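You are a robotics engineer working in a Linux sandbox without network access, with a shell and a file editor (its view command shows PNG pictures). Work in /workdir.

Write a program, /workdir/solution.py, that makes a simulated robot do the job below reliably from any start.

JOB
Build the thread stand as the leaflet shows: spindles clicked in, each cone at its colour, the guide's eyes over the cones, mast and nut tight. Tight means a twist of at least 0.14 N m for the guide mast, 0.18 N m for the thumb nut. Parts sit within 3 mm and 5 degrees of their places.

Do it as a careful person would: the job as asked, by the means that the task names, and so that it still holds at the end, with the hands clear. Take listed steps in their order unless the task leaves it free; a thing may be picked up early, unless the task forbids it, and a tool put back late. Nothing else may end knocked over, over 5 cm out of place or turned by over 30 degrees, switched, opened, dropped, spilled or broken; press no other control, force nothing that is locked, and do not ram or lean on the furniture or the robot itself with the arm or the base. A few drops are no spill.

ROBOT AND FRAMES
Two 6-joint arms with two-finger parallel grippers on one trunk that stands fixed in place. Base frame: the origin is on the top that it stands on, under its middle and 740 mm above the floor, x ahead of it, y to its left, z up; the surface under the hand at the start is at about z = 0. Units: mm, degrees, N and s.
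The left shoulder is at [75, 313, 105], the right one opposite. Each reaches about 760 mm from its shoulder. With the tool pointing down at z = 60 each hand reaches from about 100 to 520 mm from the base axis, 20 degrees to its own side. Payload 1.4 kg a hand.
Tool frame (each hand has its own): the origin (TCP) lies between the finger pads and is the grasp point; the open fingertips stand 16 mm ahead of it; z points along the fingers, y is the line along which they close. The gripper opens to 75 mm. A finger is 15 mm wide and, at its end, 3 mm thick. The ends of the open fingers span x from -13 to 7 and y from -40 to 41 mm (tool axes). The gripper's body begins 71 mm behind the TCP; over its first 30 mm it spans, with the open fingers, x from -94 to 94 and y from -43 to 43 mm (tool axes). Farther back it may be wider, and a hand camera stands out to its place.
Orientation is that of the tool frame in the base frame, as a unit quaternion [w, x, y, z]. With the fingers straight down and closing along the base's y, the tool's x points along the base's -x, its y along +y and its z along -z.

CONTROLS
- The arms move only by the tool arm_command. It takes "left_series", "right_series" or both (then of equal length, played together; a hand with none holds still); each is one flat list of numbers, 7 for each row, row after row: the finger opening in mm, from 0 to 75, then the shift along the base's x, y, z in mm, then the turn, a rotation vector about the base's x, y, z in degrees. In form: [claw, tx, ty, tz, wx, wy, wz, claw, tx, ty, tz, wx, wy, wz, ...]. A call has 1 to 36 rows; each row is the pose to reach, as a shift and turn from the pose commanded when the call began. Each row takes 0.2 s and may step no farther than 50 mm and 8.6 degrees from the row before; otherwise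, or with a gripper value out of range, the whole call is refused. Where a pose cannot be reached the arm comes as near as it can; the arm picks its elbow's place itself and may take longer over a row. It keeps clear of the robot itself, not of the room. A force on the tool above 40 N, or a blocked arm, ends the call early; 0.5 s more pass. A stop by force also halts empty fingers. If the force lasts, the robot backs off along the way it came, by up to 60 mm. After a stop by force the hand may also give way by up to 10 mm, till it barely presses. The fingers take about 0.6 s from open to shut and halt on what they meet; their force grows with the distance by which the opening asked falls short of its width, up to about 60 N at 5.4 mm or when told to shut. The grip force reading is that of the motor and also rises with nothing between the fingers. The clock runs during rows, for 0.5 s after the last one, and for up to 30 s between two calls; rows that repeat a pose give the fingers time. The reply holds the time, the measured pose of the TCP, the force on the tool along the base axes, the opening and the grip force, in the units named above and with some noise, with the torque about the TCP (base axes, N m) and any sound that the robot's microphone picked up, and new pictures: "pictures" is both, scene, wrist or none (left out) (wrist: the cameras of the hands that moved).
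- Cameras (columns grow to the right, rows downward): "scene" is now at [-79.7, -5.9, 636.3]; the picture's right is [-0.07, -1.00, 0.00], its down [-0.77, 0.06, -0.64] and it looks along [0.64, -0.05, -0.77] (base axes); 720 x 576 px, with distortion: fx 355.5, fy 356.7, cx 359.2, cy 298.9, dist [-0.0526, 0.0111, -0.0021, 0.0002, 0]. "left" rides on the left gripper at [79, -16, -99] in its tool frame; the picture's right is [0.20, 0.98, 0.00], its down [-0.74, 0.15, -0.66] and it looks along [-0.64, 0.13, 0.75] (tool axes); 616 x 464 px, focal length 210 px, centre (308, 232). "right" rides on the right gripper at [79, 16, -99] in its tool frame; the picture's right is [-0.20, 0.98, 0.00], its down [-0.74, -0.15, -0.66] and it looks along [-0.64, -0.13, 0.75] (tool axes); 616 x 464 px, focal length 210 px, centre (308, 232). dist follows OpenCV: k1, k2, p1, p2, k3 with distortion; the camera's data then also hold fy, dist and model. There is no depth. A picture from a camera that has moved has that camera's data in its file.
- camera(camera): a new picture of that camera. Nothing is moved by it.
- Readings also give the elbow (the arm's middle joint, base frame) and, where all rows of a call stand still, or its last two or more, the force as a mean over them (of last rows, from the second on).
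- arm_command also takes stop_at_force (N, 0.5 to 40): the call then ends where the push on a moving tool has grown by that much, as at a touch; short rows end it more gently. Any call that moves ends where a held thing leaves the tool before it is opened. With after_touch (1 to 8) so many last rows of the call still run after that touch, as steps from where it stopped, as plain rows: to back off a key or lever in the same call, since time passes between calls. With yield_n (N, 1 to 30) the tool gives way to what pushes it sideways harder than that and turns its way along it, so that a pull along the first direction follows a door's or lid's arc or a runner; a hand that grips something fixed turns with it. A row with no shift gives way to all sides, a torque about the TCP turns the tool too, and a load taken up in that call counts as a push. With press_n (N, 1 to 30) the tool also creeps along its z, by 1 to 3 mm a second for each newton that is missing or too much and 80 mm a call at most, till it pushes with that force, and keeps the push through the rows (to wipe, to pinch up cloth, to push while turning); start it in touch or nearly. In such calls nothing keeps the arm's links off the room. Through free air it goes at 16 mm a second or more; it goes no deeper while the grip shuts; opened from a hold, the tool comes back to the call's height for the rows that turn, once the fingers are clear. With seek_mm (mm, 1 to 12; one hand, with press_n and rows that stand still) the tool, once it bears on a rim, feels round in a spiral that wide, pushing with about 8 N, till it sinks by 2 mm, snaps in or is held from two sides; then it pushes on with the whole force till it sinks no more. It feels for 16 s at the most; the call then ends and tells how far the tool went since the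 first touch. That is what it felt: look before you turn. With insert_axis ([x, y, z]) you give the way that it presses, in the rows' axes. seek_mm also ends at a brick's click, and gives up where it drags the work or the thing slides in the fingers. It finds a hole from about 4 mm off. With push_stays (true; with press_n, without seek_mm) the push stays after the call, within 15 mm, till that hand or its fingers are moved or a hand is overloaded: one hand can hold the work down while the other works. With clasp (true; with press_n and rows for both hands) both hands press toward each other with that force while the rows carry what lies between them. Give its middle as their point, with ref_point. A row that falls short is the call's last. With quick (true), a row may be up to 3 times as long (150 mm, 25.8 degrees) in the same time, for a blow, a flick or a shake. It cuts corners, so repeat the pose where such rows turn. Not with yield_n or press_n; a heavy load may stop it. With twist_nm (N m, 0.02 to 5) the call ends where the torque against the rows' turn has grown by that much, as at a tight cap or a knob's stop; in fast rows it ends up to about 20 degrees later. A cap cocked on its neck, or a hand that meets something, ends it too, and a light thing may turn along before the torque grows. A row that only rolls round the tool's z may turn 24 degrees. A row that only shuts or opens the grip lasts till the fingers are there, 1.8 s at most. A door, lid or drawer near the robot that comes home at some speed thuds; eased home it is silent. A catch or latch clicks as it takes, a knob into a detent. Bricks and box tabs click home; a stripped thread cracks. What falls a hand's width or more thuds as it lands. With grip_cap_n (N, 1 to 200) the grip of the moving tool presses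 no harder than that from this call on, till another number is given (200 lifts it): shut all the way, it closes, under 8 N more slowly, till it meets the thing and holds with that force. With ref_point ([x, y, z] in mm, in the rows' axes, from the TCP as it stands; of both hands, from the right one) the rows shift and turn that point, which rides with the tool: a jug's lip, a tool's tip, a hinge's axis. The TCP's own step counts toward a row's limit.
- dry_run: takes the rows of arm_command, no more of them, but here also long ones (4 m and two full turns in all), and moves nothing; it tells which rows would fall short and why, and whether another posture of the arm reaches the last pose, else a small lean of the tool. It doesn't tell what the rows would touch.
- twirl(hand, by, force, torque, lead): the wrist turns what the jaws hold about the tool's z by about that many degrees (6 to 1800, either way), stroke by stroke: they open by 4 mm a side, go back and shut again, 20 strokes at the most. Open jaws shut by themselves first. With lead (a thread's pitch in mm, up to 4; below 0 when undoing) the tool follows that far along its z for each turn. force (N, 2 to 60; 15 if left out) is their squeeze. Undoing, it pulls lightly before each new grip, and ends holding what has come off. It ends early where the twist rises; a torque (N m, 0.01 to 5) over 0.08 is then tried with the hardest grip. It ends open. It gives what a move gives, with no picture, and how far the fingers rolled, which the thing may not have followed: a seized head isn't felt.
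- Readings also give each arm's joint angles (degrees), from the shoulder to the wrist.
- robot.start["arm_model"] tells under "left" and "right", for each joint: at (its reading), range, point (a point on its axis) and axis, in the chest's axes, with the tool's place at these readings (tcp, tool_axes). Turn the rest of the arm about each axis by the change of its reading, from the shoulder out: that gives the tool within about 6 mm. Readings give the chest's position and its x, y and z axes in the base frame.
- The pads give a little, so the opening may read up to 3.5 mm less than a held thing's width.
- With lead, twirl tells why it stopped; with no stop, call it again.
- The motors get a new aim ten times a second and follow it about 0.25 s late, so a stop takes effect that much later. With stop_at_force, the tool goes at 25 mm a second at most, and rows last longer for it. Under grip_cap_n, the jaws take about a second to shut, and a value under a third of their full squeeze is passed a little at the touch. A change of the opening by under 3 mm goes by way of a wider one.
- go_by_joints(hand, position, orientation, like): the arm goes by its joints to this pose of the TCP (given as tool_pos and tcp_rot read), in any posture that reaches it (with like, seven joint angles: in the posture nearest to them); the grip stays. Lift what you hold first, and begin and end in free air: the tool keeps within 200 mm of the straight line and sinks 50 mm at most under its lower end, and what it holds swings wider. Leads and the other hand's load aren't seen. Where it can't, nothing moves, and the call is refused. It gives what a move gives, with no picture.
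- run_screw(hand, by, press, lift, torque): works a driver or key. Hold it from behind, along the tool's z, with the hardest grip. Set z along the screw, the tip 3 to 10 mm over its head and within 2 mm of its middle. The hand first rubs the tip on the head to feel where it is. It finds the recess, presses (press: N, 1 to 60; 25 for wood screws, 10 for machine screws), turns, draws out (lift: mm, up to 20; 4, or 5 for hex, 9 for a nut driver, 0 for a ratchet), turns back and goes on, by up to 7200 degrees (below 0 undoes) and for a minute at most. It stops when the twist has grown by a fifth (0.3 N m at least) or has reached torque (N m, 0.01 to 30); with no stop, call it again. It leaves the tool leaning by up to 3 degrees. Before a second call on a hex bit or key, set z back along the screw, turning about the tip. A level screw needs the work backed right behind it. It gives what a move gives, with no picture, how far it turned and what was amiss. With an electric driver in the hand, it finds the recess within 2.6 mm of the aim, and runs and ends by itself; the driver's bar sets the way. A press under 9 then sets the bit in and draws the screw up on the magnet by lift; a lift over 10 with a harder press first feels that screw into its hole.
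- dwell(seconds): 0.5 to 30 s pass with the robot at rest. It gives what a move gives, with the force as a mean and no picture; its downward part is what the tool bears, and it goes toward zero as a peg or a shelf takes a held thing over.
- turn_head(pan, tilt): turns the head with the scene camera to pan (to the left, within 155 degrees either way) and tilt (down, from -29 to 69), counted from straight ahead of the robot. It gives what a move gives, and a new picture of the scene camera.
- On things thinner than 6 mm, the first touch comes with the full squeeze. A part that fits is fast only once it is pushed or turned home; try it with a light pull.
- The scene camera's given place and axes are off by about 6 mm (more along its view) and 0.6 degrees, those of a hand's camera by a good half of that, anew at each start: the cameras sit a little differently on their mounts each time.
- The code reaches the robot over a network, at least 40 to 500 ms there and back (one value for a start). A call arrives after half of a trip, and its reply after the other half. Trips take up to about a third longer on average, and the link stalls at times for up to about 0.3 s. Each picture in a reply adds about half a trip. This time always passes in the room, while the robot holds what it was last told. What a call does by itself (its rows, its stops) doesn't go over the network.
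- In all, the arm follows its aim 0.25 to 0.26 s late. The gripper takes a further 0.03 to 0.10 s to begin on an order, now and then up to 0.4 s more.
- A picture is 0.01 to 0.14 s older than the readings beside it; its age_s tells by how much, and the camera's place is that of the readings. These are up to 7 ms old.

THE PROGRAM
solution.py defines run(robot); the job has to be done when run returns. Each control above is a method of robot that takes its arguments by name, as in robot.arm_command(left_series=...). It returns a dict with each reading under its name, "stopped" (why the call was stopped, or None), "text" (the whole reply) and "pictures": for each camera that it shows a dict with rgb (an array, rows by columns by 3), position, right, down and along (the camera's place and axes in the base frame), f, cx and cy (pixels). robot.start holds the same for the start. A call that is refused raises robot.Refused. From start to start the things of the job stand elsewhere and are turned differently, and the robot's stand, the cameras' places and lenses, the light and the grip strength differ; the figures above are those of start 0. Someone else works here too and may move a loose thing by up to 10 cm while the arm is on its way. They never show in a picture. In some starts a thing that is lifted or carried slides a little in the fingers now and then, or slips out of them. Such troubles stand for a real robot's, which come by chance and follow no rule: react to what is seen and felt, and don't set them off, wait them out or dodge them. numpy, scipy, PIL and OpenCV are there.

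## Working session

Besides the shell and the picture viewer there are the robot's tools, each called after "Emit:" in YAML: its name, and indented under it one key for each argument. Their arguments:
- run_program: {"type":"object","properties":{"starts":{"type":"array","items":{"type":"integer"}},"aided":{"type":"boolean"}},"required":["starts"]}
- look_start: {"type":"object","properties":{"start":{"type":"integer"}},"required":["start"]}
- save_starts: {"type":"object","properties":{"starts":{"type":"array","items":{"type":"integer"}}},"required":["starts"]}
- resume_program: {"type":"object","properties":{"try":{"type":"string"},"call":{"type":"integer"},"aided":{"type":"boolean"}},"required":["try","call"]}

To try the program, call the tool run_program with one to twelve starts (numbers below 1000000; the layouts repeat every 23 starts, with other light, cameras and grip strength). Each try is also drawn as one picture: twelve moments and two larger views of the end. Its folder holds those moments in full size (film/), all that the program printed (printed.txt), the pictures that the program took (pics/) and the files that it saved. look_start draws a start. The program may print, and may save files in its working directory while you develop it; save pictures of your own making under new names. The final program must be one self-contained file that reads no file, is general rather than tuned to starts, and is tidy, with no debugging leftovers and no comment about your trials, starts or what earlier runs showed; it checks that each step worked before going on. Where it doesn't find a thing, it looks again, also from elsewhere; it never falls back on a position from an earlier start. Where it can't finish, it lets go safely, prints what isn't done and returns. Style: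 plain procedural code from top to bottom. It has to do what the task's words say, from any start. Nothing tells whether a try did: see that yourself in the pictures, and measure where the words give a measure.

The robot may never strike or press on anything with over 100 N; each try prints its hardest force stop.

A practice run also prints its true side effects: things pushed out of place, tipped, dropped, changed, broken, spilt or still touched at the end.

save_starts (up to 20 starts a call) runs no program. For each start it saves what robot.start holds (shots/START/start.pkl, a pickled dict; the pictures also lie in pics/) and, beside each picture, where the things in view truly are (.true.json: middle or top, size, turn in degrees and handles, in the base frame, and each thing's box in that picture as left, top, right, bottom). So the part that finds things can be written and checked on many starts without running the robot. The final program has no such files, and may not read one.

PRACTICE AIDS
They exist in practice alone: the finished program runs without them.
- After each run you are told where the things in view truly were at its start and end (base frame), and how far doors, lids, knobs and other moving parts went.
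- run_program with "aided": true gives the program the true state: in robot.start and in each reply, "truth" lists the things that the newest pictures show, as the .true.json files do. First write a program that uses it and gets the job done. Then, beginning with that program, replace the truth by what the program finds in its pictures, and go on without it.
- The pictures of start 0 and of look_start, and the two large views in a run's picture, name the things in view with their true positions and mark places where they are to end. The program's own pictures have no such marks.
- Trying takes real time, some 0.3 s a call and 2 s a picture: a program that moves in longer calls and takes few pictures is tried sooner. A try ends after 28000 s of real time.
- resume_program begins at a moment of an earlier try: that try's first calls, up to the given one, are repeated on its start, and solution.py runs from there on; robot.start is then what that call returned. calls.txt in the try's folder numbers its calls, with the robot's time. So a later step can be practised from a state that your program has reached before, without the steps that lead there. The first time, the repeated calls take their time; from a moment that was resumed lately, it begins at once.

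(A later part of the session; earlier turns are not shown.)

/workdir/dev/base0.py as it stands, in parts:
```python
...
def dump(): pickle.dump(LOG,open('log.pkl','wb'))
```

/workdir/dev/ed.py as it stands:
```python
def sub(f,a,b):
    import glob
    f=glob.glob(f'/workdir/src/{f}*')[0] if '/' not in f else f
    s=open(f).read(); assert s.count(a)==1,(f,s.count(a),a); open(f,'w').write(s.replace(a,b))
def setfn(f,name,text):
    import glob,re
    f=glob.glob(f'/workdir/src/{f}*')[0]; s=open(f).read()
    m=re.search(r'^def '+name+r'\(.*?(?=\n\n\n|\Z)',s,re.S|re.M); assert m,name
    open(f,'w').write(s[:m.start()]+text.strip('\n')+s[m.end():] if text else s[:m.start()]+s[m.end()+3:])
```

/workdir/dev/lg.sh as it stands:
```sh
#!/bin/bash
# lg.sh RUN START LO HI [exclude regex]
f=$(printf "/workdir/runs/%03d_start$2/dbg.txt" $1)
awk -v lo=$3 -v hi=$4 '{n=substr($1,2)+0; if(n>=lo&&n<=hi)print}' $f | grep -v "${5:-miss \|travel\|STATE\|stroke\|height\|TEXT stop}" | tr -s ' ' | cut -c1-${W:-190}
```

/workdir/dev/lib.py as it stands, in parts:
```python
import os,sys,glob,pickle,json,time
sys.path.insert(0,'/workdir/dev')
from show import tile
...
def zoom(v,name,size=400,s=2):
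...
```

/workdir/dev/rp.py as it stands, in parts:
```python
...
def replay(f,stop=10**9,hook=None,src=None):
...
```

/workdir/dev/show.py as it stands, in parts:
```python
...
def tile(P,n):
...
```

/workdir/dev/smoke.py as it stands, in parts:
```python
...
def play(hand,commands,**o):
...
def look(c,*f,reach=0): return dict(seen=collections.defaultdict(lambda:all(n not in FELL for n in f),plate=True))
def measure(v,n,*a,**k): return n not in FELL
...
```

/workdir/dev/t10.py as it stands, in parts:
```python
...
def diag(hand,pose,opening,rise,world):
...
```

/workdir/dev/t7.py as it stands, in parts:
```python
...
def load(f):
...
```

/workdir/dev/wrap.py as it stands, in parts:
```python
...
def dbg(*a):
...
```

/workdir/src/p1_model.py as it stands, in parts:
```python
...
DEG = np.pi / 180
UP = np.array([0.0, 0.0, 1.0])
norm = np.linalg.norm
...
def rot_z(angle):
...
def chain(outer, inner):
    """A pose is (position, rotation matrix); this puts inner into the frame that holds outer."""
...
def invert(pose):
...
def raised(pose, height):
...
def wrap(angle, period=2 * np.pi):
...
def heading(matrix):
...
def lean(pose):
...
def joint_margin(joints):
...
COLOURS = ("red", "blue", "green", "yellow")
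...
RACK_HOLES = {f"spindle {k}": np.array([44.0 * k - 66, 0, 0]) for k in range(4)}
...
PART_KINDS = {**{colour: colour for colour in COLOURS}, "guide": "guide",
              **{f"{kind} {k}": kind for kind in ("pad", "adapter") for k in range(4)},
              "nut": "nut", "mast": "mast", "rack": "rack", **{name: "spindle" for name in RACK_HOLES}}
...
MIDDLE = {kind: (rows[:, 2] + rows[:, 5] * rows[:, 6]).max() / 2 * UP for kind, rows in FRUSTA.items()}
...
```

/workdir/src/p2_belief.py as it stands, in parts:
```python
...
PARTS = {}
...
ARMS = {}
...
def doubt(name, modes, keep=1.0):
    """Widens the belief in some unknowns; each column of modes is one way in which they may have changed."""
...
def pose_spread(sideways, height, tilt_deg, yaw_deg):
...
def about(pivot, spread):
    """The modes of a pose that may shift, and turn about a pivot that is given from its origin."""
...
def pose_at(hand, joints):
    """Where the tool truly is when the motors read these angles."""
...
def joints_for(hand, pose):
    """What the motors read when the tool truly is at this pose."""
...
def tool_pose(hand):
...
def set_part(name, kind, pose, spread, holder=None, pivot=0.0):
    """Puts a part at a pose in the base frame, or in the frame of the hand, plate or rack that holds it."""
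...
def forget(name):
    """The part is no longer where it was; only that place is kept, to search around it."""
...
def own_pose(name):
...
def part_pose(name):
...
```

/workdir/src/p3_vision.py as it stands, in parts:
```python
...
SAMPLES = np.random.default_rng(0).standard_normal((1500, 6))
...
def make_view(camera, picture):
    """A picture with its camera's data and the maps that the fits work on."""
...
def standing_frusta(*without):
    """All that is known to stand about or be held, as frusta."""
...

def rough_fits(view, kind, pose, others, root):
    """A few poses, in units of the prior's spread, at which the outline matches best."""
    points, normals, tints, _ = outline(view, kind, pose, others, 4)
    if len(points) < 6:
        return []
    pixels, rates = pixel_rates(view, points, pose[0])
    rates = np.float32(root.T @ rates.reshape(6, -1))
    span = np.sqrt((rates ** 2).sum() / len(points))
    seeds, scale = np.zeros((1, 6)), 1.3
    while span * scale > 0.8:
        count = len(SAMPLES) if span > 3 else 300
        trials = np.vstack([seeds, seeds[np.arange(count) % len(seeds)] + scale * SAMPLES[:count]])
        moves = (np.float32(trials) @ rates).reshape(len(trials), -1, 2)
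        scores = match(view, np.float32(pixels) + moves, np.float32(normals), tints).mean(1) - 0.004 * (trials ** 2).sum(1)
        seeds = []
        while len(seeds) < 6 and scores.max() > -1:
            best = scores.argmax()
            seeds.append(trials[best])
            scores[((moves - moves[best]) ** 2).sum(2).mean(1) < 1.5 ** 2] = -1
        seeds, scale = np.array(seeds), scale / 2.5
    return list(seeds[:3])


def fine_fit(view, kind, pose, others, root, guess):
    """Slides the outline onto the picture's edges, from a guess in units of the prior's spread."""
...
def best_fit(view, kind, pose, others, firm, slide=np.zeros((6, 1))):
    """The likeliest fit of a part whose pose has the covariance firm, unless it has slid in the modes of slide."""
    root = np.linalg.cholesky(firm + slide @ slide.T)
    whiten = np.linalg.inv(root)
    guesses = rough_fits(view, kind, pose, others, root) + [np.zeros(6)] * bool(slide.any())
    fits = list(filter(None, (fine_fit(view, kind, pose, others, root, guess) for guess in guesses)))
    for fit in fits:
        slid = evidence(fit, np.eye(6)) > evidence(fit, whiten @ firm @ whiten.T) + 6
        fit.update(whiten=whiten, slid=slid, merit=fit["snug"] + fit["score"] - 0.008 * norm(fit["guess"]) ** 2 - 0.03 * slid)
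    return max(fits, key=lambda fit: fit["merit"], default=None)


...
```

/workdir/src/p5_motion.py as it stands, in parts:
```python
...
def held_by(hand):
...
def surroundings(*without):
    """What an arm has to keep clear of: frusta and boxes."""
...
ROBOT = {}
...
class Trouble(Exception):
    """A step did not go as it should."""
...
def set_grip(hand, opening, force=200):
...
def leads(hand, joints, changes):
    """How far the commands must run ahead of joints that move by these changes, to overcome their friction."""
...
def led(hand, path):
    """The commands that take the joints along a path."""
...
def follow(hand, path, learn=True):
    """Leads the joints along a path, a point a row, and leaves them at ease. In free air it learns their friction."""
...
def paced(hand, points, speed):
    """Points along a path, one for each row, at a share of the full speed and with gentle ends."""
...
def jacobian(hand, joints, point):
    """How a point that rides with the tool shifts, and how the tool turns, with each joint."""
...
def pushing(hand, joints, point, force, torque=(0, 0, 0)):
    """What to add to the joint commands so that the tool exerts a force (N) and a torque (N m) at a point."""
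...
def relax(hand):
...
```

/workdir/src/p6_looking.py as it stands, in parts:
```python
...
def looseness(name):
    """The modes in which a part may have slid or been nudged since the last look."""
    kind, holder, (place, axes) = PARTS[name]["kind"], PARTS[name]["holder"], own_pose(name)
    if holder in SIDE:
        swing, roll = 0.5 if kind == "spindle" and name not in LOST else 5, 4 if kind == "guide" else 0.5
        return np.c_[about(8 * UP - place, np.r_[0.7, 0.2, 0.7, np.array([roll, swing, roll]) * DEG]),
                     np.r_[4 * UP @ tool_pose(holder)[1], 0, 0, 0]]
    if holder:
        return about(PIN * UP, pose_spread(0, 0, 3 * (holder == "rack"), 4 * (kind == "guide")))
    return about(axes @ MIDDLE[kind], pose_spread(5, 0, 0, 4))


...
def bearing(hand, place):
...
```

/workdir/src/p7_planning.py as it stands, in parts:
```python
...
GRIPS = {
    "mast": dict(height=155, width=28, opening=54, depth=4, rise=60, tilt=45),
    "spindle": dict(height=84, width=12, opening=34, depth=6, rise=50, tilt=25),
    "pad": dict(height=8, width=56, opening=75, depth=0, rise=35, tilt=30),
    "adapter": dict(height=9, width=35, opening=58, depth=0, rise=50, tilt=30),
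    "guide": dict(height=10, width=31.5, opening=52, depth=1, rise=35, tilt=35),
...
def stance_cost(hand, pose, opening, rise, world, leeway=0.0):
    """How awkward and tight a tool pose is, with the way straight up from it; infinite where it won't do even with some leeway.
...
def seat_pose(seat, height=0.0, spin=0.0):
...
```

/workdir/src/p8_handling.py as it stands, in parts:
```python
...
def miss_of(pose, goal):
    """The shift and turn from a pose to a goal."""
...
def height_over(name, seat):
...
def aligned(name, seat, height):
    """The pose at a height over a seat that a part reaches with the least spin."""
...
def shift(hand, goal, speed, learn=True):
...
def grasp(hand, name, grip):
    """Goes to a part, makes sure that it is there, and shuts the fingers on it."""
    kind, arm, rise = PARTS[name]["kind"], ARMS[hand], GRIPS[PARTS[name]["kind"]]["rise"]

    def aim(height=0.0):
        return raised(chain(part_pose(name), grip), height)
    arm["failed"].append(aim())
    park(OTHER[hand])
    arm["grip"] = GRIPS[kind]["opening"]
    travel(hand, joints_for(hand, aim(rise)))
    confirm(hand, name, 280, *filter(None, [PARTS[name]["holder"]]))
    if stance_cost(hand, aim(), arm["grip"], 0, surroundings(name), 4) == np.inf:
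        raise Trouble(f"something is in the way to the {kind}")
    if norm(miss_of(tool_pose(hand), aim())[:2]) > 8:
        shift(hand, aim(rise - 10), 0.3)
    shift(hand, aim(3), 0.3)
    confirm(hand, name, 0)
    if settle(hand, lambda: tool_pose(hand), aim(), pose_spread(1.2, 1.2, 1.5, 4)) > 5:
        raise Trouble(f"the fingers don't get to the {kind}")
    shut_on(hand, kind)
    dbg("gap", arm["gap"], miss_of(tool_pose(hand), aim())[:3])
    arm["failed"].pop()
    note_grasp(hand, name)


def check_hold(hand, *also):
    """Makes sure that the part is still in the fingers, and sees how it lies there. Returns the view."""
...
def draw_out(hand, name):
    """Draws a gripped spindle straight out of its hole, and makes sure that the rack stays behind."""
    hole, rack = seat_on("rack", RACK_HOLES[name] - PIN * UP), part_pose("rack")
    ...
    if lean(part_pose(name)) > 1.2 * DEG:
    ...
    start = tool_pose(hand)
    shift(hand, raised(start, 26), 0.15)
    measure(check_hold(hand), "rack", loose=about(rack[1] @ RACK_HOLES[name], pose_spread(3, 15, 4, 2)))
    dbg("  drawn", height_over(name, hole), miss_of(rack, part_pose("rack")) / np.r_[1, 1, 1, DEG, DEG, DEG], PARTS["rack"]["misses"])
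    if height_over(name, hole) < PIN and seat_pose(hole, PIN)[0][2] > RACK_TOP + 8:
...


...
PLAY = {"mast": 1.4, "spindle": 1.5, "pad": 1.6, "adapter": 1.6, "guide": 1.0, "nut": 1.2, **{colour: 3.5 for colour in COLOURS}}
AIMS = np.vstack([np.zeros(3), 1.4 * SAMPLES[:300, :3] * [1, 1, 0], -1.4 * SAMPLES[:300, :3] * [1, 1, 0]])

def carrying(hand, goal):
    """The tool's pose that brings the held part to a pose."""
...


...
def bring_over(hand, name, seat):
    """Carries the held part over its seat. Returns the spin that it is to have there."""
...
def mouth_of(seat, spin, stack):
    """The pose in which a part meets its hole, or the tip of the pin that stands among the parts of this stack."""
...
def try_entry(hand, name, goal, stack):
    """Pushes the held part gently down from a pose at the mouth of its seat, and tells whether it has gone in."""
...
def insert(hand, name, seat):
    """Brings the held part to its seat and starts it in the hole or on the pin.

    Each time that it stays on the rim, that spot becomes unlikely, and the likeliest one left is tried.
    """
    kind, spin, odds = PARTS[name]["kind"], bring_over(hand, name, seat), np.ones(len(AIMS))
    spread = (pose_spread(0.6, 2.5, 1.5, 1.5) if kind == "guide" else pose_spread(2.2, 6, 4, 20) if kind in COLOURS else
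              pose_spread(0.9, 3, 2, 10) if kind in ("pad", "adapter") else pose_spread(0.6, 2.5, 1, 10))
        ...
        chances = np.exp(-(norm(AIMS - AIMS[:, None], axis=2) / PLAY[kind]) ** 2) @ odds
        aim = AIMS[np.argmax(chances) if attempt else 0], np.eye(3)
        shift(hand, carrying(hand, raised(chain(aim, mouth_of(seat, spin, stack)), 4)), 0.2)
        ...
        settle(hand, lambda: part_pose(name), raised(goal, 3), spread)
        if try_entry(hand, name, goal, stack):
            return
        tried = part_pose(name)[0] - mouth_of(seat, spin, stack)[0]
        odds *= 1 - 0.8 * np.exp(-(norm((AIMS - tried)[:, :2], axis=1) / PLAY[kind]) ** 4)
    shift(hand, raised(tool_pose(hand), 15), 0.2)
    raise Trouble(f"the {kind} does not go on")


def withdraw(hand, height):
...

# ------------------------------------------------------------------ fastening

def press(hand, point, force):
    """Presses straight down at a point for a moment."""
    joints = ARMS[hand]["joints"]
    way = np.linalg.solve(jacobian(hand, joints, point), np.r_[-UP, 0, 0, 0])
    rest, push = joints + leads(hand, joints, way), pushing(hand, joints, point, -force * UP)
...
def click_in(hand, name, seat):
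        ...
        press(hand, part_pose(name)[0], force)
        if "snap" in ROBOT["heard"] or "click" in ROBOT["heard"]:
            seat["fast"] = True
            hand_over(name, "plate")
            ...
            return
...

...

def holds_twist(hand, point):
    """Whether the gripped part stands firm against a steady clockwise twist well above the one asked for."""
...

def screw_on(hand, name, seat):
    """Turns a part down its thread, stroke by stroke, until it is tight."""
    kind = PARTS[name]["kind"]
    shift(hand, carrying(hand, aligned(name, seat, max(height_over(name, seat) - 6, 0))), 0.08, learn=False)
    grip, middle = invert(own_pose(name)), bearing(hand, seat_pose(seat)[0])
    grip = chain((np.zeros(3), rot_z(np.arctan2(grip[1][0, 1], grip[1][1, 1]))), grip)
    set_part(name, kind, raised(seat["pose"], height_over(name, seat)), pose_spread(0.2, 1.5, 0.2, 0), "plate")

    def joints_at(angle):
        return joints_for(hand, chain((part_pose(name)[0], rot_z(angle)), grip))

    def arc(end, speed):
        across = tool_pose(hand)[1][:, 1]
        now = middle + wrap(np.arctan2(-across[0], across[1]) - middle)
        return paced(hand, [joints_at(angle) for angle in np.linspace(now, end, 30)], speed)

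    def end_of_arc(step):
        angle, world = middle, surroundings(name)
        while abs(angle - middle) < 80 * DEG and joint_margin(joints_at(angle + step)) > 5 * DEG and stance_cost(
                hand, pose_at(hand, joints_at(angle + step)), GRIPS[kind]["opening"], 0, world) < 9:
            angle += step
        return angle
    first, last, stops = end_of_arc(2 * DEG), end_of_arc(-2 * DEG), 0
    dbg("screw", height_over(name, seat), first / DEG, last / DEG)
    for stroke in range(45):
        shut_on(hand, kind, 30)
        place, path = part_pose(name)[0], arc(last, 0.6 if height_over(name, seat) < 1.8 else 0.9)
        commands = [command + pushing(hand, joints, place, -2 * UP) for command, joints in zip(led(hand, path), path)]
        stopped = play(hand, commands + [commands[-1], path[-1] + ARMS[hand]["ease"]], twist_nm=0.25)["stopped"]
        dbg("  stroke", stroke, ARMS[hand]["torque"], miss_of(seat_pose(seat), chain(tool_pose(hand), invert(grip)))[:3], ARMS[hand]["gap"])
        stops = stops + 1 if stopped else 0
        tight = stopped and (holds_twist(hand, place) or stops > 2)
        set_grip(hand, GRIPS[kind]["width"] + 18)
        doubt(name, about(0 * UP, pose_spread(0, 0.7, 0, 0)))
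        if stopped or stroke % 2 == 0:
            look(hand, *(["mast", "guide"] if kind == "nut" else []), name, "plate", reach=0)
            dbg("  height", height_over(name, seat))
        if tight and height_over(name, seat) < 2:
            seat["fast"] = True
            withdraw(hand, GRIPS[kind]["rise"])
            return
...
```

View /workdir/v/a.jpg

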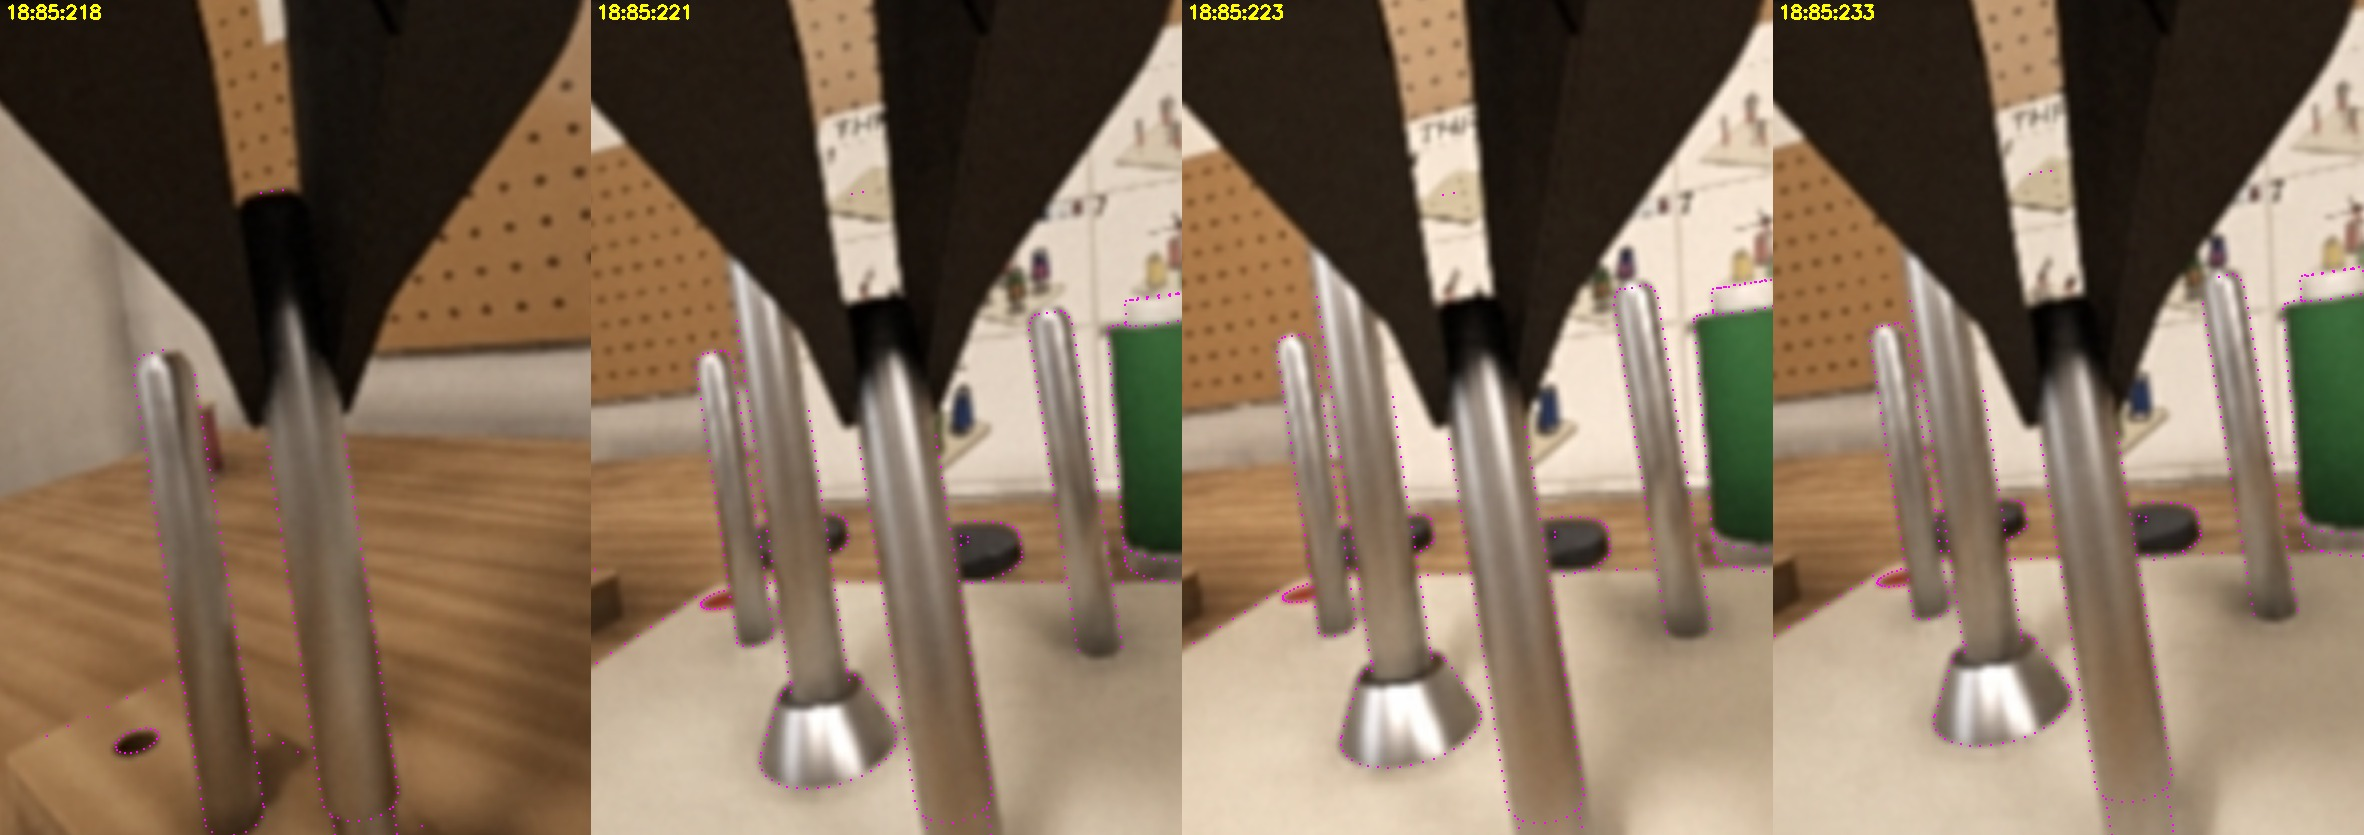

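```bash
cd /workdir; W=150 dev/lg.sh 18 85 1030 1125 "travel\|STATE\|TEXT stop\|look" | head -90; python3 - <<'EOF'
import glob,re,collections
C=collections.defaultdict(list)
for d in sorted(glob.glob('/workdir/runs/018_*')):
    k=None;n=0
    for l in open(d+'/dbg.txt'):
        if 'PLAN' in l:
            if k and n: C[k].append(n)
            k=l.split()[2]; k='cone' if k in('red','blue','green','yellow') else k; n=0
        if '  aim' in l: n+=1
    if k and n: C[k].append(n)
for k,v in C.items(): print(k,sorted(collections.Counter(v).items()))
EOF
```

```text
[1034] miss [ 2.97 -0.7 -1.23] [ 0.3 -0.34 -1.36]
[1035] miss [-0.72 -1.74 -1.41] [ 0.04 0.39 -0.88]
[1036] miss [-0.41 0.2 -0.54] [ 0.44 0.38 -0.09]
[1037] gap 29.40 [-0.29 -0.01 -0.53]
[1039] held 29.40 0 [ 0.49 -0.21 -0.77 0.09 0.85 -0.89]
[1042] held 29.40 0 [-0. -0.02 0.11 -0.17 -0.18 0.14]
[1044] held 29.40 0 [-0.04 -0.03 0.06 -0.02 -0.09 0.08]
[1044] aim [0. 0.] [-0.21 -0.35]
[1044] miss [-0.22 1.52 1.91] [ 0.26 -0.26 0.31]
[1045] miss [-0.75 0.44 0.3 ] [-0.14 -0.09 -0.16]
[1046] miss [-0.31 0.21 0.22] [-0.3 -0.4 0.05]
[1047] lowered [ 0.31 0.52 -0.18] [ 0.3 -0.4 3. ]
[1049] held 29.40 0 [ 0.24 0.13 -0.35 -0.48 0.15 -0.24]
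[1049] aim [-0.65 -0.43] [-0.21 -0.35]
[1049] miss [0.66 2.52 0.92] [ 0.46 -0.56 -0.33]
[1050] miss [ 0.92 0.77 -0.13] [-0.11 -0.77 -0.44]
[1051] miss [ 0.34 0.35 -0.55] [-0.19 -0.72 -0.3 ]
[1052] lowered [ 0.69 1.58 -0.35] [-0.9 -1.6 0.1]
[1054] held 29.40 0 [ 0.11 0.06 -0.15 -0.24 0.07 -0.11]
[1054] aim [-0.5 -0.58] [-0.21 -0.36]
[1054] miss [-1.34 0.98 -0.01] [ 0.05 0.07 -0.09]
[1055] miss [-0.7 -0.62 -0.57] [-0.38 -0.26 -0.14]
[1056] miss [-0.48 -0.55 -0.76] [-0.46 -0.25 -0.26]
[1057] miss [-0.38 -0.65 -0.76] [-0.46 -0.25 -0.26]
[1058] miss [-0.39 -0.19 0.15] [-0.26 -0.18 -0.54]
[1059] lowered [-0.07 1.36 -0.2 ] [-2.3 -1.9 -0.1]
[1061] held 29.40 0 [ 0.07 0.04 -0.11 -0.19 0.03 -0.08]
[1061] aim [-0.21 -0.88] [-0.22 -0.36]
[1061] miss [ 0.37 1.77 -0.23] [ 0.09 0.15 -0.22]
[1062] miss [-0.04 -0.46 0.32] [-0.21 -0.31 -0.34]
[1063] lowered [-0.12 0.99 -0.15] [-1.5 -0.6 2.2]
[1065] held 29.40 0 [ 0.04 0.02 -0.04 -0.12 0.02 -0.05]
[1065] aim [ 1.06 -0.74] [-0.21 -0.37]
[1065] miss [ 0.57 0.89 -1.04] [-0.06 -0.06 -0.21]
[1066] miss [-1.7 -1.43 -1.6 ] [-0.19 -0.27 0.17]
[1067] miss [0.95 0.94 0.92] [ 0.09 -0.31 -0.11]
[1068] miss [-0.24 -0.14 -0.77] [-0.11 -0.17 -0.13]
[1069] lowered [-0.66 1.13 -0.25] [-0.6 0.2 2.8]
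[1071] held 29.40 0 [ 0.03 -0. -0.06 -0.03 0.05 -0.08]
[1071] aim [ 0.91 -0.95] [-0.21 -0.37]
[1071] miss [0.88 1.75 0.64] [ 0.33 -0.21 0.05]
[1072] miss [-1.4 -0.35 -0.16] [ 0. -0.29 0.02]
[1073] miss [-0.85 -0.77 -0.34] [-0.07 -0.4 -0.1 ]
[1074] miss [1.21 0.5 0.34] [-0.03 -0.46 -0.06]
[1075] miss [-1.48 -0.96 -0.16] [ 0.01 -0.09 -0.49]
[1076] miss [1.1 1.17 1.85] [ 0.16 -0.32 -0.41]
[1077] miss [1.83 0.53 1.26] [ 0.03 -0.63 -0.15]
[1079] lowered [ 0.91 0.35 -0.05] [-0.1 -1. 1.3]
[1081] held 29.10 0 [-0.32 0.17 0.32 -3.04 -0.32 -1.83]
[1081] aim [-0.22 -1.44] [-0.21 -0.37]
[1081] miss [ 0.16 1.02 -1.7 ] [-0.48 -0.73 -3.16]
[1082] miss [-0.21 -1.31 -1.73] [-0.18 -0.91 -1.21]
[1083] miss [-0.86 -0.52 -1.36] [ 0.14 -1. -0.51]
[1084] miss [-1.28 0.28 -1.47] [ 0.14 -1.01 -0.47]
[1085] miss [0.85 0.68 2.57] [ 0.34 -1.59 -0.57]
[1086] miss [0.4 0.01 1.63] [ 0.16 -1.33 -0.6 ]
[1087] lowered [ 0.51 1.58 -0.01] [ 0.9 -0.1 1.7]
[1089] held 29.10 0 [-0.04 -0.03 0.07 0.11 0.05 -0.11]
[1089] aim [-0.29 -1.46] [-0.22 -0.36]
[1089] miss [ 0.66 0.63 -0.61] [ 0.06 0. -0.14]
[1090] miss [-0.7 -0.18 -2.22] [-0.1 0.13 -0. ]
[1091] miss [-1.11 0.52 -2.02] [-0.1 0.09 0.16]
[1092] miss [ 0.71 -0.8 -0.88] [-0.34 -0.2 -0.61]
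[1093] miss [-0.3 0.88 -0.21] [ 0.17 -0.03 0.07]
[1094] miss [-0.12 -0.14 0.33] [-0.06 -0.18 -0.56]
[1095] lowered [ 0.46 1.11 -0.08] [-0.5 -0.5 1.1]
[1097] held 29.10 0 [-0.03 -0.03 -0. 0.15 0.1 -0.19]
[1097] aim [-0.42 -1.62] [-0.21 -0.37]
[1097] miss [1.06 0.99 0.14] [ 0.21 -0.13 -0.1 ]
[1098] miss [ 0.21 0.42 -1.4 ] [-0.04 -0.19 0.3 ]
[1099] lowered [0.26 1.27 0.17] [ 0.6 -1.2 2. ]
[1101] held 29.10 0 [ 0.01 -0. 0.01 -0.05 -0.01 -0.01]
[1101] aim [-0.2 -1.8] [-0.21 -0.38]
[1101] miss [ 0.2 1.25 -0.57] [ 0. 0.09 -0.1 ]
[1102] miss [-0.83 -1.04 -1.05] [-0.29 -0.03 -0.2 ]
[1103] miss [ 0.49 -1.31 -0.22] [-0.18 -0.16 -0.44]
[1104] miss [-0.58 0.37 -0.43] [0.25 0.18 0.26]
[1105] lowered [ 1.06 0.81 -0.07] [-0.3 -0.2 1.8]
[1107] held 29.10 0 [-0. 0. 0.01 -0.04 -0. -0.01]
[1107] aim [-1.56 -0.47] [-0.22 -0.37]
[1107] miss [-0.08 1.88 0.86] [ 0.15 -0.23 0.02]
[1108] miss [-2.57 -1.53 -1.2 ] [-0.37 -0.15 -0.13]
[1109] miss [1.72 0.86 0.27] [-0.24 -0.49 -0.15]
[1110] miss [0.31 0.34 0.82] [-0.18 -0.44 -0.37]
[1111] lowered [ 0.15 1.5 -0.24] [ 0.1 -0.2 0.8]
[1113] held 28.80 0 [-0. -0. 0.03 -0.02 -0.01 -0.02]
[1113] aim [-0.5 -1.85] [-0.21 -0.37]
[1113] miss [ 1.21 0.09 -0.86] [ 0.03 0.07 -0.4 ]
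[1114] miss [-0.38 -0.72 -0.11] [ 0.06 -0.06 -0.21]
[1115] miss [-0.18 -0.82 -0.11] [ 0.05 -0.04 -0.25]
mast [(1, 10), (2, 1), (4, 1)]
spindle [(1, 37), (2, 7), (3, 2), (4, 1), (12, 1), (24, 1)]
pad [(1, 40), (2, 3), (3, 1)]
adapter [(1, 43), (11, 1)]
cone [(1, 40)]
guide [(1, 6), (2, 1), (5, 1), (6, 2), (12, 1)]
nut [(1, 6), (2, 1), (3, 1), (6, 1)]
```

```bash
cd /workdir; cp -r src src018; cd dev; cat > /tmp/e1.py <<'EOF'
import sys; sys.path.insert(0,'/workdir/dev')
from ed import *
setfn('p8','holds_twist','''
def twist(hand, point, torque):
    """Twists the gripped part steadily clockwise for a moment. Returns the twist with which it resists."""
    joints = ARMS[hand]["joints"]
    way = np.linalg.solve(jacobian(hand, joints, point), np.r_[0, 0, 0, -UP])
    rest, push = joints + leads(hand, joints, way), pushing(hand, joints, point, 0 * UP, -torque * UP)
    play(hand, [rest + 0.8 * push] + [rest + push] * 3)
    dbg("  twist", torque, ARMS[hand]["torque"], ARMS[hand]["force"], miss_of(pose_at(hand, joints), tool_pose(hand))[5] / DEG, ARMS[hand]["gap"])
    return ARMS[hand]["torque"][2]
''')
setfn('p8','screw_on','''
def screw_on(hand, name, seat):
    """Turns a part down its thread, stroke by stroke, until it stands firm against a twist well above the one asked for."""
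    kind = PARTS[name]["kind"]
    shift(hand, carrying(hand, aligned(name, seat, max(height_over(name, seat) - 6, 0))), 0.08, learn=False)
    if lean(tool_pose(hand)) < 115 * DEG:
        raise Trouble(f"the {kind} is held too much from the side to be screwed")
    grip, middle = invert(own_pose(name)), bearing(hand, seat_pose(seat)[0])
    grip = chain((np.zeros(3), rot_z(np.arctan2(grip[1][0, 1], grip[1][1, 1]))), grip)
    set_part(name, kind, raised(seat["pose"], height_over(name, seat)), pose_spread(0.2, 1.5, 0.2, 0), "plate")

    def joints_at(angle):
        return joints_for(hand, chain((part_pose(name)[0], rot_z(angle)), grip))

    def angle_now():
        across = tool_pose(hand)[1][:, 1]
        return middle + wrap(np.arctan2(-across[0], across[1]) - middle)

    def arc(end, speed):
        return paced(hand, [joints_at(angle) for angle in np.linspace(angle_now(), end, 30)], speed)

    def end_of_arc(step):
        angle, world = middle, surroundings(name)
        while abs(angle - middle) < 80 * DEG and joint_margin(joints_at(angle + step)) > 5 * DEG and stance_cost(
                hand, pose_at(hand, joints_at(angle + step)), GRIPS[kind]["opening"], 0, world) < 9:
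            angle += step
        return angle

    def tighten():
        set_grip(hand, 0)
        felt = [twist(hand, part_pose(name)[0], 0.5)]
        while felt[-1] < FIRM_TWIST and angle_now() > last and len(felt) < 25 and (len(felt) < 3 or np.mean(felt[-3:]) > 0.14):
            felt.append(twist(hand, part_pose(name)[0], 0.7))
        relax(hand)
        return felt[-1] >= FIRM_TWIST or (len(felt) == 25 and np.mean(felt[-10:]) > 0.75 * FIRM_TWIST)
    first, last, stops = end_of_arc(2 * DEG), end_of_arc(-2 * DEG), 0
    dbg("screw", height_over(name, seat), first / DEG, last / DEG)
    for stroke in range(45):
        shut_on(hand, name, 30)
        place, path = part_pose(name)[0], arc(last, 0.6 if height_over(name, seat) < 1.8 else 0.9)
        commands = [command + pushing(hand, joints, place, -2 * UP) for command, joints in zip(led(hand, path), path)]
        stopped = play(hand, commands + [commands[-1], path[-1] + ARMS[hand]["ease"]], twist_nm=0.25)["stopped"]
        dbg("  stroke", stroke, ARMS[hand]["torque"], miss_of(seat_pose(seat), chain(tool_pose(hand), invert(grip)))[:3], ARMS[hand]["gap"])
        stops = stops + 1 if stopped else 0
        tight = stopped and tighten()
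        set_grip(hand, GRIPS[kind]["width"] + 18)
        doubt(name, about(0 * UP, pose_spread(0, 0.7, 0, 0)))
        if stopped or stroke % 2 == 0:
            look(hand, *(["mast", "guide"] if kind == "nut" else []), name, "plate", reach=0)
            dbg("  height", height_over(name, seat), wrap(heading(own_pose("guide")[1]), np.pi / 2) / DEG if kind == "nut" else "")
        if tight and height_over(name, seat) < 2:
            seat["fast"] = True
            withdraw(hand, GRIPS[kind]["rise"])
            return
        if stops > 5:
            raise Trouble(f"the {kind} jams before it is down")
        follow(hand, arc(first, 1))
    raise Trouble(f"the {kind} does not get tight")
''')
sub('p8','''# ------------------------------------------------------------------ fastening

''','''# ------------------------------------------------------------------ fastening

FIRM_TWIST = 0.42


''')
setfn('p8','shut_on','''
def shut_on(hand, name, force=200):
    set_grip(hand, 0, force)
    if abs(ARMS[hand]["gap"] + 1.5 - GRIPS[PART_KINDS[name]]["width"]) > 5:
        if PARTS[name]["holder"] != "plate":
            forget(name)
        raise Trouble(f"the fingers missed the {PART_KINDS[name]}")
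''')
sub('p8','    shut_on(hand, kind)\n','    shut_on(hand, name)\n')
sub('p8','''    measure(check_hold(hand), "rack", loose=about(rack[1] @ RACK_HOLES[name], pose_spread(3, 15, 4, 2)))
''','''    view = check_hold(hand)
    if measure(view, "rack") is False:
        measure(view, "rack", 0.7, about(rack[1] @ RACK_HOLES[name], pose_spread(3, 15, 4, 2)))
    dbg("  rack", view["fits"].get("rack") if "fits" in view else None)
    PARTS["rack"]["misses"] = 0
''')
sub('p8','''    Each time that it stays on the rim, that spot becomes unlikely, and the likeliest one left is tried.
    """
    kind, spin, odds = PARTS[name]["kind"], bring_over(hand, name, seat), np.ones(len(AIMS))
''','''    Each time that it stays on the rim, that spot becomes unlikely, and the likeliest one left is tried,
    allowing for how the arm drifts on its way down.
    """
    kind, spin, odds, drift = PARTS[name]["kind"], bring_over(hand, name, seat), np.ones(len(AIMS)), np.zeros(3)
''')
sub('p8','aim = AIMS[np.argmax(chances) if attempt else 0], np.eye(3)','aim = AIMS[np.argmax(chances) if attempt else 0] - drift, np.eye(3)')
sub('p8','''        if try_entry(hand, name, goal, stack):
            return
        tried = part_pose(name)[0] - mouth_of(seat, spin, stack)[0]
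        odds *= 1 - 0.8 * np.exp(-(norm((AIMS - tried)[:, :2], axis=1) / PLAY[kind]) ** 4)
''','''        if try_entry(hand, name, goal, stack) or (kind == "spindle" and clicked()):
            return
        tried = (part_pose(name)[0] - mouth_of(seat, spin, stack)[0]) * [1, 1, 0]
        odds *= 1 - 0.8 * np.exp(-(norm(AIMS - tried, axis=1) / PLAY[kind]) ** 4)
        drift += 0.6 * (np.clip(tried - aim[0], -2.5, 2.5) - drift)
''')
sub('p8','''        if "snap" in ROBOT["heard"] or "click" in ROBOT["heard"]:
''','''        if clicked():
''')
sub('p8','''def carrying(hand, goal):''','''def clicked():
    return "snap" in ROBOT["heard"] or "click" in ROBOT["heard"]


def carrying(hand, goal):''')
EOF
python3 /tmp/e1.py
cat > hs.py <<'EOF'
"""states after each first check_hold of insert/pick: for tests of slide detection"""
import sys,rp,pickle,copy
for f in sys.argv[1:]:
    OUT=[]
    def hook(G,i,v):
        who=G['R'].L[i]['who']
        if 'check_hold' in who and (G['R'].L[i-1]['name']=='go_by_joints' or 'pick' in who):
            OUT.append(dict(i=i,file=G['R'].F[i,v['camera']],camera=v['camera'],pic=G['R'].L[i]['r']['pictures'][v['camera']],state=pickle.dumps({k:G[k] for k in G['_STATE']})))
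    rp.replay(f,stop=1500,hook=hook); pickle.dump(OUT,open(f'/workdir/dev/hs_{f.replace(":","_")}.pkl','wb')); print(f,len(OUT))
EOF
export OMP_NUM_THREADS=1 OPENBLAS_NUM_THREADS=1; (python3 hs.py 18:47 18:53 18:85 | grep -v "^Done\|^Try" &  python3 hs.py 18:73 18:79 18:83 | grep -v "^Done\|^Try"; wait)
```

```text
diverged at 222 arm_command camera
calls 222 cpu 24 real 24
18:47 6
calls 797 cpu 106 real 83
18:53 41
diverged at 534 arm_command camera
calls 534 cpu 148 real 42
18:85 11
calls 802 cpu 69 real 69
18:73 38
diverged at 719 camera arm_command
calls 719 cpu 142 real 73
18:79 39
diverged at 600 arm_command camera
calls 600 cpu 200 real 58
18:83 36
```

```bash
cd /workdir/dev; cat > hs2.py <<'EOF'
exec(open('lib.py').read())
import collections
R=collections.defaultdict(lambda:collections.defaultdict(list)); t0=time.time()
for f in sys.argv[1:]:
    for e in pickle.load(open(f'hs_18_{f}.pkl','rb')):
        v=None
        for d in (0,5,10,16,22):
            for k,x in pickle.loads(e['state']).items(): globals()[k].clear(); (globals()[k].extend if isinstance(x,list) else globals()[k].update)(x)
            h=e['camera']; n=held_by(h); k=PARTS[n]['kind']
            if os.environ.get('K') and k not in os.environ['K'].split(','): break
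            if k in('pad','guide','nut','adapter') and d>10: break
            v=v or make_view(h,dict(e['pic'],rgb=cv2.imread(e['file'])[...,::-1]))
            true=own_pose(n); p,a=PARTS[n]['pose']; PARTS[n]['pose']=(p+d*UP@tool_pose(h)[1],a)
            s=measure(v,n,loose=looseness(n)) or measure(v,n,0.55,float(os.environ.get('WIDE',3.5))*looseness(n))
            R['cone' if k in COLOURS else k][d].append(norm(own_pose(n)[0]-true[0]))
            if os.environ.get('V') and norm(own_pose(n)[0]-true[0])>2: print(f,e['i'],n,d,s,v['fits'].get(n),miss_of(true,own_pose(n))/np.r_[1,1,1,DEG,DEG,DEG])
for k in R: print(k,*[f"{d}: {np.sum(np.array(x)>2)}/{len(x)} med {np.median(x):.1f};" for d,x in R[k].items()])
print(time.time()-t0)
EOF
export OMP_NUM_THREADS=1 OPENBLAS_NUM_THREADS=1; python3 hs2.py 47 53 85 73 79 83
cat > /tmp/e2.py <<'EOF'
import sys; sys.path.insert(0,'/workdir/dev')
from ed import *
sub('p3','''def rough_fits(view, kind, pose, others, root):
    """A few poses, in units of the prior's spread, at which the outline matches best."""''','''def rough_fits(view, kind, pose, others, root, likely):
    """A few poses, in units of the prior's spread, at which the outline matches best; the likely ones are tried among others."""''')
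sub('p3','''        trials = np.vstack([seeds, seeds[np.arange(count) % len(seeds)] + scale * SAMPLES[:count]])
''','''        trials = np.vstack([seeds, likely, seeds[np.arange(count) % len(seeds)] + scale * SAMPLES[:count]])
''')
sub('p3','''    guesses = rough_fits(view, kind, pose, others, root) + [np.zeros(6)] * bool(slide.any())
''','''    slips = np.outer(np.linspace(-3, 3, 99) if slide.any() else 0, whiten @ slide[:, -1])
    guesses = rough_fits(view, kind, pose, others, root, slips) + [np.zeros(6)] * bool(slide.any())
''')
sub('p6','np.r_[4 * UP @ tool_pose(holder)[1], 0, 0, 0]]','np.r_[(8 if MIDDLE[kind][2] > 30 else 4) * UP @ tool_pose(holder)[1], 0, 0, 0]]')
EOF
python3 /tmp/e2.py; python3 hs2.py 47 53 85 73 79 83
```

```text
mast 0: 0/12 med 0.1; 5: 0/12 med 0.2; 10: 1/12 med 0.2; 16: 4/12 med 1.2; 22: 8/12 med 9.8;
spindle 0: 0/47 med 0.1; 5: 4/47 med 0.2; 10: 5/47 med 0.3; 16: 21/47 med 1.5; 22: 45/47 med 21.7;
pad 0: 0/32 med 0.1; 5: 0/32 med 0.2; 10: 0/32 med 0.1;
adapter 0: 0/32 med 0.2; 5: 0/32 med 0.3; 10: 0/32 med 0.3;
cone 0: 0/33 med 0.0; 5: 8/33 med 0.3; 10: 6/33 med 0.2; 16: 5/33 med 0.2; 22: 6/33 med 0.2;
guide 0: 0/8 med 0.1; 5: 0/8 med 0.2; 10: 0/8 med 0.2;
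nut 0: 0/7 med 0.3; 5: 1/7 med 0.4; 10: 1/7 med 0.4;
67.36183190345764
mast 0: 0/12 med 0.1; 5: 0/12 med 0.1; 10: 0/12 med 0.1; 16: 0/12 med 0.1; 22: 1/12 med 0.2;
spindle 0: 0/47 med 0.1; 5: 2/47 med 0.2; 10: 4/47 med 0.2; 16: 4/47 med 0.2; 22: 14/47 med 0.3;
pad 0: 0/32 med 0.1; 5: 0/32 med 0.2; 10: 0/32 med 0.1;
adapter 0: 0/32 med 0.2; 5: 0/32 med 0.3; 10: 0/32 med 0.3;
cone 0: 0/33 med 0.0; 5: 5/33 med 0.1; 10: 4/33 med 0.1; 16: 6/33 med 0.2; 22: 4/33 med 0.2;
guide 0: 0/8 med 0.0; 5: 0/8 med 0.2; 10: 0/8 med 0.2;
nut 0: 0/7 med 0.3; 5: 1/7 med 0.4; 10: 1/7 med 0.4;
73.2487461566925
```

```bash
cd /workdir/dev; export OMP_NUM_THREADS=1 OPENBLAS_NUM_THREADS=1; V=1 K=spindle,red,blue,green,yellow,nut python3 hs2.py 47 53 85 73 79 83 | tr -s ' '
```

```text
53 143 spindle 3 22 True 0.79/0.60/0.5/0.7 [-16.43 -0.1 -14.37 0.1 0.1 0.04]
53 178 spindle 0 22 True 0.68/0.47/0.5/0.9 [-16.88 -0.14 -14.51 0.08 -0.08 -0.07]
53 264 spindle 2 22 True 0.98/0.71/0.3/2.8 SLID [-0.94 -0.65 -1.67 0.18 -1.06 0.23]
53 267 spindle 2 5 True 0.84/0.63/0.3/1.1 SLID [ 1.54 0.06 2.16 -0.54 1.54 0.29]
53 267 spindle 2 10 True 0.85/0.63/0.3/1.5 SLID [ 1.89 0.09 1.78 -0.62 1.59 0.31]
53 267 spindle 2 16 True 0.87/0.62/0.3/2.1 SLID [ 2.53 -0.07 1.2 -0.92 1.77 0.63]
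53 267 spindle 2 22 True 0.89/0.60/0.4/2.7 SLID [ 3.5 -0. 0.66 -1.17 2.11 0.72]
53 298 spindle 1 22 True 0.55/0.44/0.5/0.3 [-14.2 -0.1 -17.29 0.02 -0.19 -0.04]
53 547 red 22 True 0.74/0.51/0.8/2.9 SLID [ 2. 0.28 -0.76 0.11 1.76 0.78]
53 668 nut 5 True 0.86/0.31/0.6/1.3 SLID [-1.71 -0.03 2.38 -0.51 0.69 0.54]
53 668 nut 10 False 0.67/0.22/0.6/1.9 SLID [-6.49 -0.01 -7.61 0. 0. 0. ]
85 154 spindle 0 22 True 0.71/0.50/0.5/0.4 [-16.34 0.1 -14.43 -0.05 0.07 0.02]
85 221 spindle 1 10 True 0.68/0.60/0.6/0.6 [-7.52 -0.17 -6.38 0.04 0.12 -0.06]
85 221 spindle 1 22 True 0.68/0.60/0.5/1.8 SLID [-6.36 -0.37 -5.52 0.18 0.09 -0.23]
85 346 spindle 1 5 True 0.69/0.58/0.6/0.3 [-3.19 0.08 -3.38 -0.04 0.03 0.02]
85 346 spindle 1 10 True 0.67/0.59/0.5/0.4 [-7.79 0.08 -6.93 -0.03 -0.12 0.02]
85 346 spindle 1 16 True 0.67/0.59/0.5/0.7 SLID [-8.04 0.1 -7.09 -0.07 -0.05 0.06]
85 346 spindle 1 22 True 0.67/0.59/0.4/1.4 SLID [-8.08 0.09 -7.08 -0.07 -0.05 0.06]
85 519 spindle 1 22 True 0.91/0.67/0.7/2.8 SLID [ 0.49 -0.4 -2.9 0.02 1.97 -0.27]
73 593 green 5 True 0.78/0.56/0.8/1.6 SLID [-1.85 -0.22 1.67 0.01 -1.11 -0.16]
73 593 green 10 True 0.77/0.56/0.8/2.0 SLID [-1.84 -0.21 1.64 0.01 -1.09 -0.16]
73 593 green 16 True 0.78/0.56/0.8/2.6 SLID [-1.84 -0.21 1.6 -0.01 -1.07 -0.18]
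73 593 green 22 True 0.78/0.56/0.8/3.3 SLID [-1.82 -0.2 1.56 -0.03 -1.02 -0.19]
79 152 spindle 0 16 True 0.47/0.44/0.5/0.7 [-12.24 0.07 -10.46 -0.07 -0.13 0.03]
79 152 spindle 0 22 True 0.52/0.47/0.5/0.7 [-16.66 -0.15 -14.73 0.06 -0.2 -0.1 ]
79 207 spindle 2 22 True 0.69/0.46/0.5/0.4 [-16.87 0.11 -14.56 -0.02 -0.14 0. ]
79 535 blue 5 True 0.67/0.44/0.8/1.5 SLID [-2.42 -0.51 2.38 0.66 -1.99 0.06]
79 535 blue 10 True 0.67/0.44/0.8/1.9 SLID [-2.44 -0.5 2.38 0.57 -2.06 -0.03]
79 535 blue 16 True 0.68/0.43/0.8/2.6 SLID [-2.37 -0.47 2.25 0.21 -1.9 -0.28]
79 585 red 5 True 0.72/0.55/0.8/1.5 SLID [-1.61 0.39 1.45 0.12 -1. 0.39]
79 585 red 10 True 0.73/0.54/0.8/1.9 SLID [-1.65 0.44 1.47 -0.05 -1.1 0.34]
79 585 red 16 True 0.73/0.55/0.8/2.5 SLID [-1.71 0.15 1.51 0.47 -1.14 0.42]
79 585 red 22 True 0.73/0.55/0.8/3.2 SLID [-1.75 -0.02 1.53 0.87 -1.18 0.51]
79 636 yellow 5 True 0.67/0.35/0.8/1.5 SLID [-2.04 -0.11 2.11 -1.16 -1.64 -0.92]
79 636 yellow 16 True 0.67/0.35/0.8/2.6 SLID [-1.95 -0.11 1.98 -0.87 -1.47 -0.69]
83 187 spindle 3 22 True 0.76/0.59/0.5/0.5 [ -6.95 -0. -20.56 0.07 0.33 -0.03]
83 220 spindle 1 22 True 0.71/0.49/0.5/0.3 [-13.5 -0.16 -17.05 0.08 0.2 -0.07]
83 246 spindle 2 10 True 0.79/0.53/0.6/0.5 [-7.32 -0. -6.39 0.05 0.17 -0.03]
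83 246 spindle 2 16 True 0.76/0.58/0.6/1.3 SLID [-19.44 0.06 -16.59 0.04 -0.07 -0.05]
83 246 spindle 2 22 True 0.76/0.58/0.5/0.6 SLID [-19.45 0.07 -16.61 0.05 -0.05 -0.05]
83 496 blue 16 True 0.88/0.51/0.8/2.6 SLID [ 1.75 0.21 -1.58 -0.13 1.07 0.1 ]
83 552 green 5 True 0.77/0.53/0.9/1.1 SLID [-1.72 -0.21 1.25 0.27 -1.16 0.08]
83 552 green 10 True 0.77/0.53/0.8/1.6 SLID [-1.73 -0.21 1.25 0.24 -1.18 0.04]
83 552 green 16 True 0.77/0.53/0.8/2.3 SLID [-1.73 -0.21 1.22 0.25 -1.2 0.03]
83 552 green 22 True 0.77/0.52/0.7/3.0 SLID [-1.74 -0.2 1.2 0.21 -1.23 -0.01]
spindle 0: 0/47 med 0.1; 5: 2/47 med 0.2; 10: 4/47 med 0.2; 16: 4/47 med 0.2; 22: 14/47 med 0.3;
cone 0: 0/33 med 0.0; 5: 5/33 med 0.1; 10: 4/33 med 0.1; 16: 6/33 med 0.2; 22: 4/33 med 0.2;
nut 0: 0/7 med 0.3; 5: 1/7 med 0.4; 10: 1/7 med 0.4;
47.05096673965454
```

```bash
cd /workdir/dev; cat > hs3.py <<'EOF'
exec(open('lib.py').read())
P=[]
for f,i in (a.split(':') for a in sys.argv[1:]):
    e=[e for e in pickle.load(open(f'hs_18_{f}.pkl','rb')) if e['i']==int(i)][0]
    for k,x in pickle.loads(e['state']).items(): globals()[k].clear(); (globals()[k].extend if isinstance(x,list) else globals()[k].update)(x)
    h=e['camera']; n=held_by(h); k=PARTS[n]['kind']; rgb=cv2.imread(e['file'])[...,::-1]; v=make_view(h,dict(e['pic'],rgb=rgb))
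    pose=part_pose(n); o=[]
    for d in range(-26,11,2):
        fit=fine_fit(v,k,raised(pose,d),standing_frusta(n),np.diag(pose_spread(.5,1,.3,.1)),np.zeros(6)); o.append(f"{d}:{fit['snug']+fit['score']:.2f}")
    print(f,i,*o); a=own_pose(n); measure(v,n,loose=looseness(n)); print(v['fits'],miss_of(a,own_pose(n))[:3])
    P.append(zoom(v,n,700,3))
cv2.imwrite('../v/a.jpg',tile(P,3))
EOF
export OMP_NUM_THREADS=1 OPENBLAS_NUM_THREADS=1; python3 hs3.py 85:221 85:346 83:246
```

```text
85 221 -26:1.46 -24:1.47 -22:1.46 -20:1.42 -18:1.38 -16:1.36 -14:1.32 -12:1.31 -10:1.30 -8:1.31 -6:1.32 -4:1.31 -2:1.30 0:1.29 2:1.30 4:1.27 6:1.25 8:1.28 10:1.26
{'spindle 1': '0.70/0.60/0.7/0.8'} [-0.   -0.11 -0.26]Traceback (most recent call last):
  File "/workdir/dev/hs3.py", line 11, in <module>
    P.append(zoom(v,n,700,3))
             ~~~~^^^^^^^^^^^
  File "<string>", line 53, in zoom
KeyError: 'raw'
```

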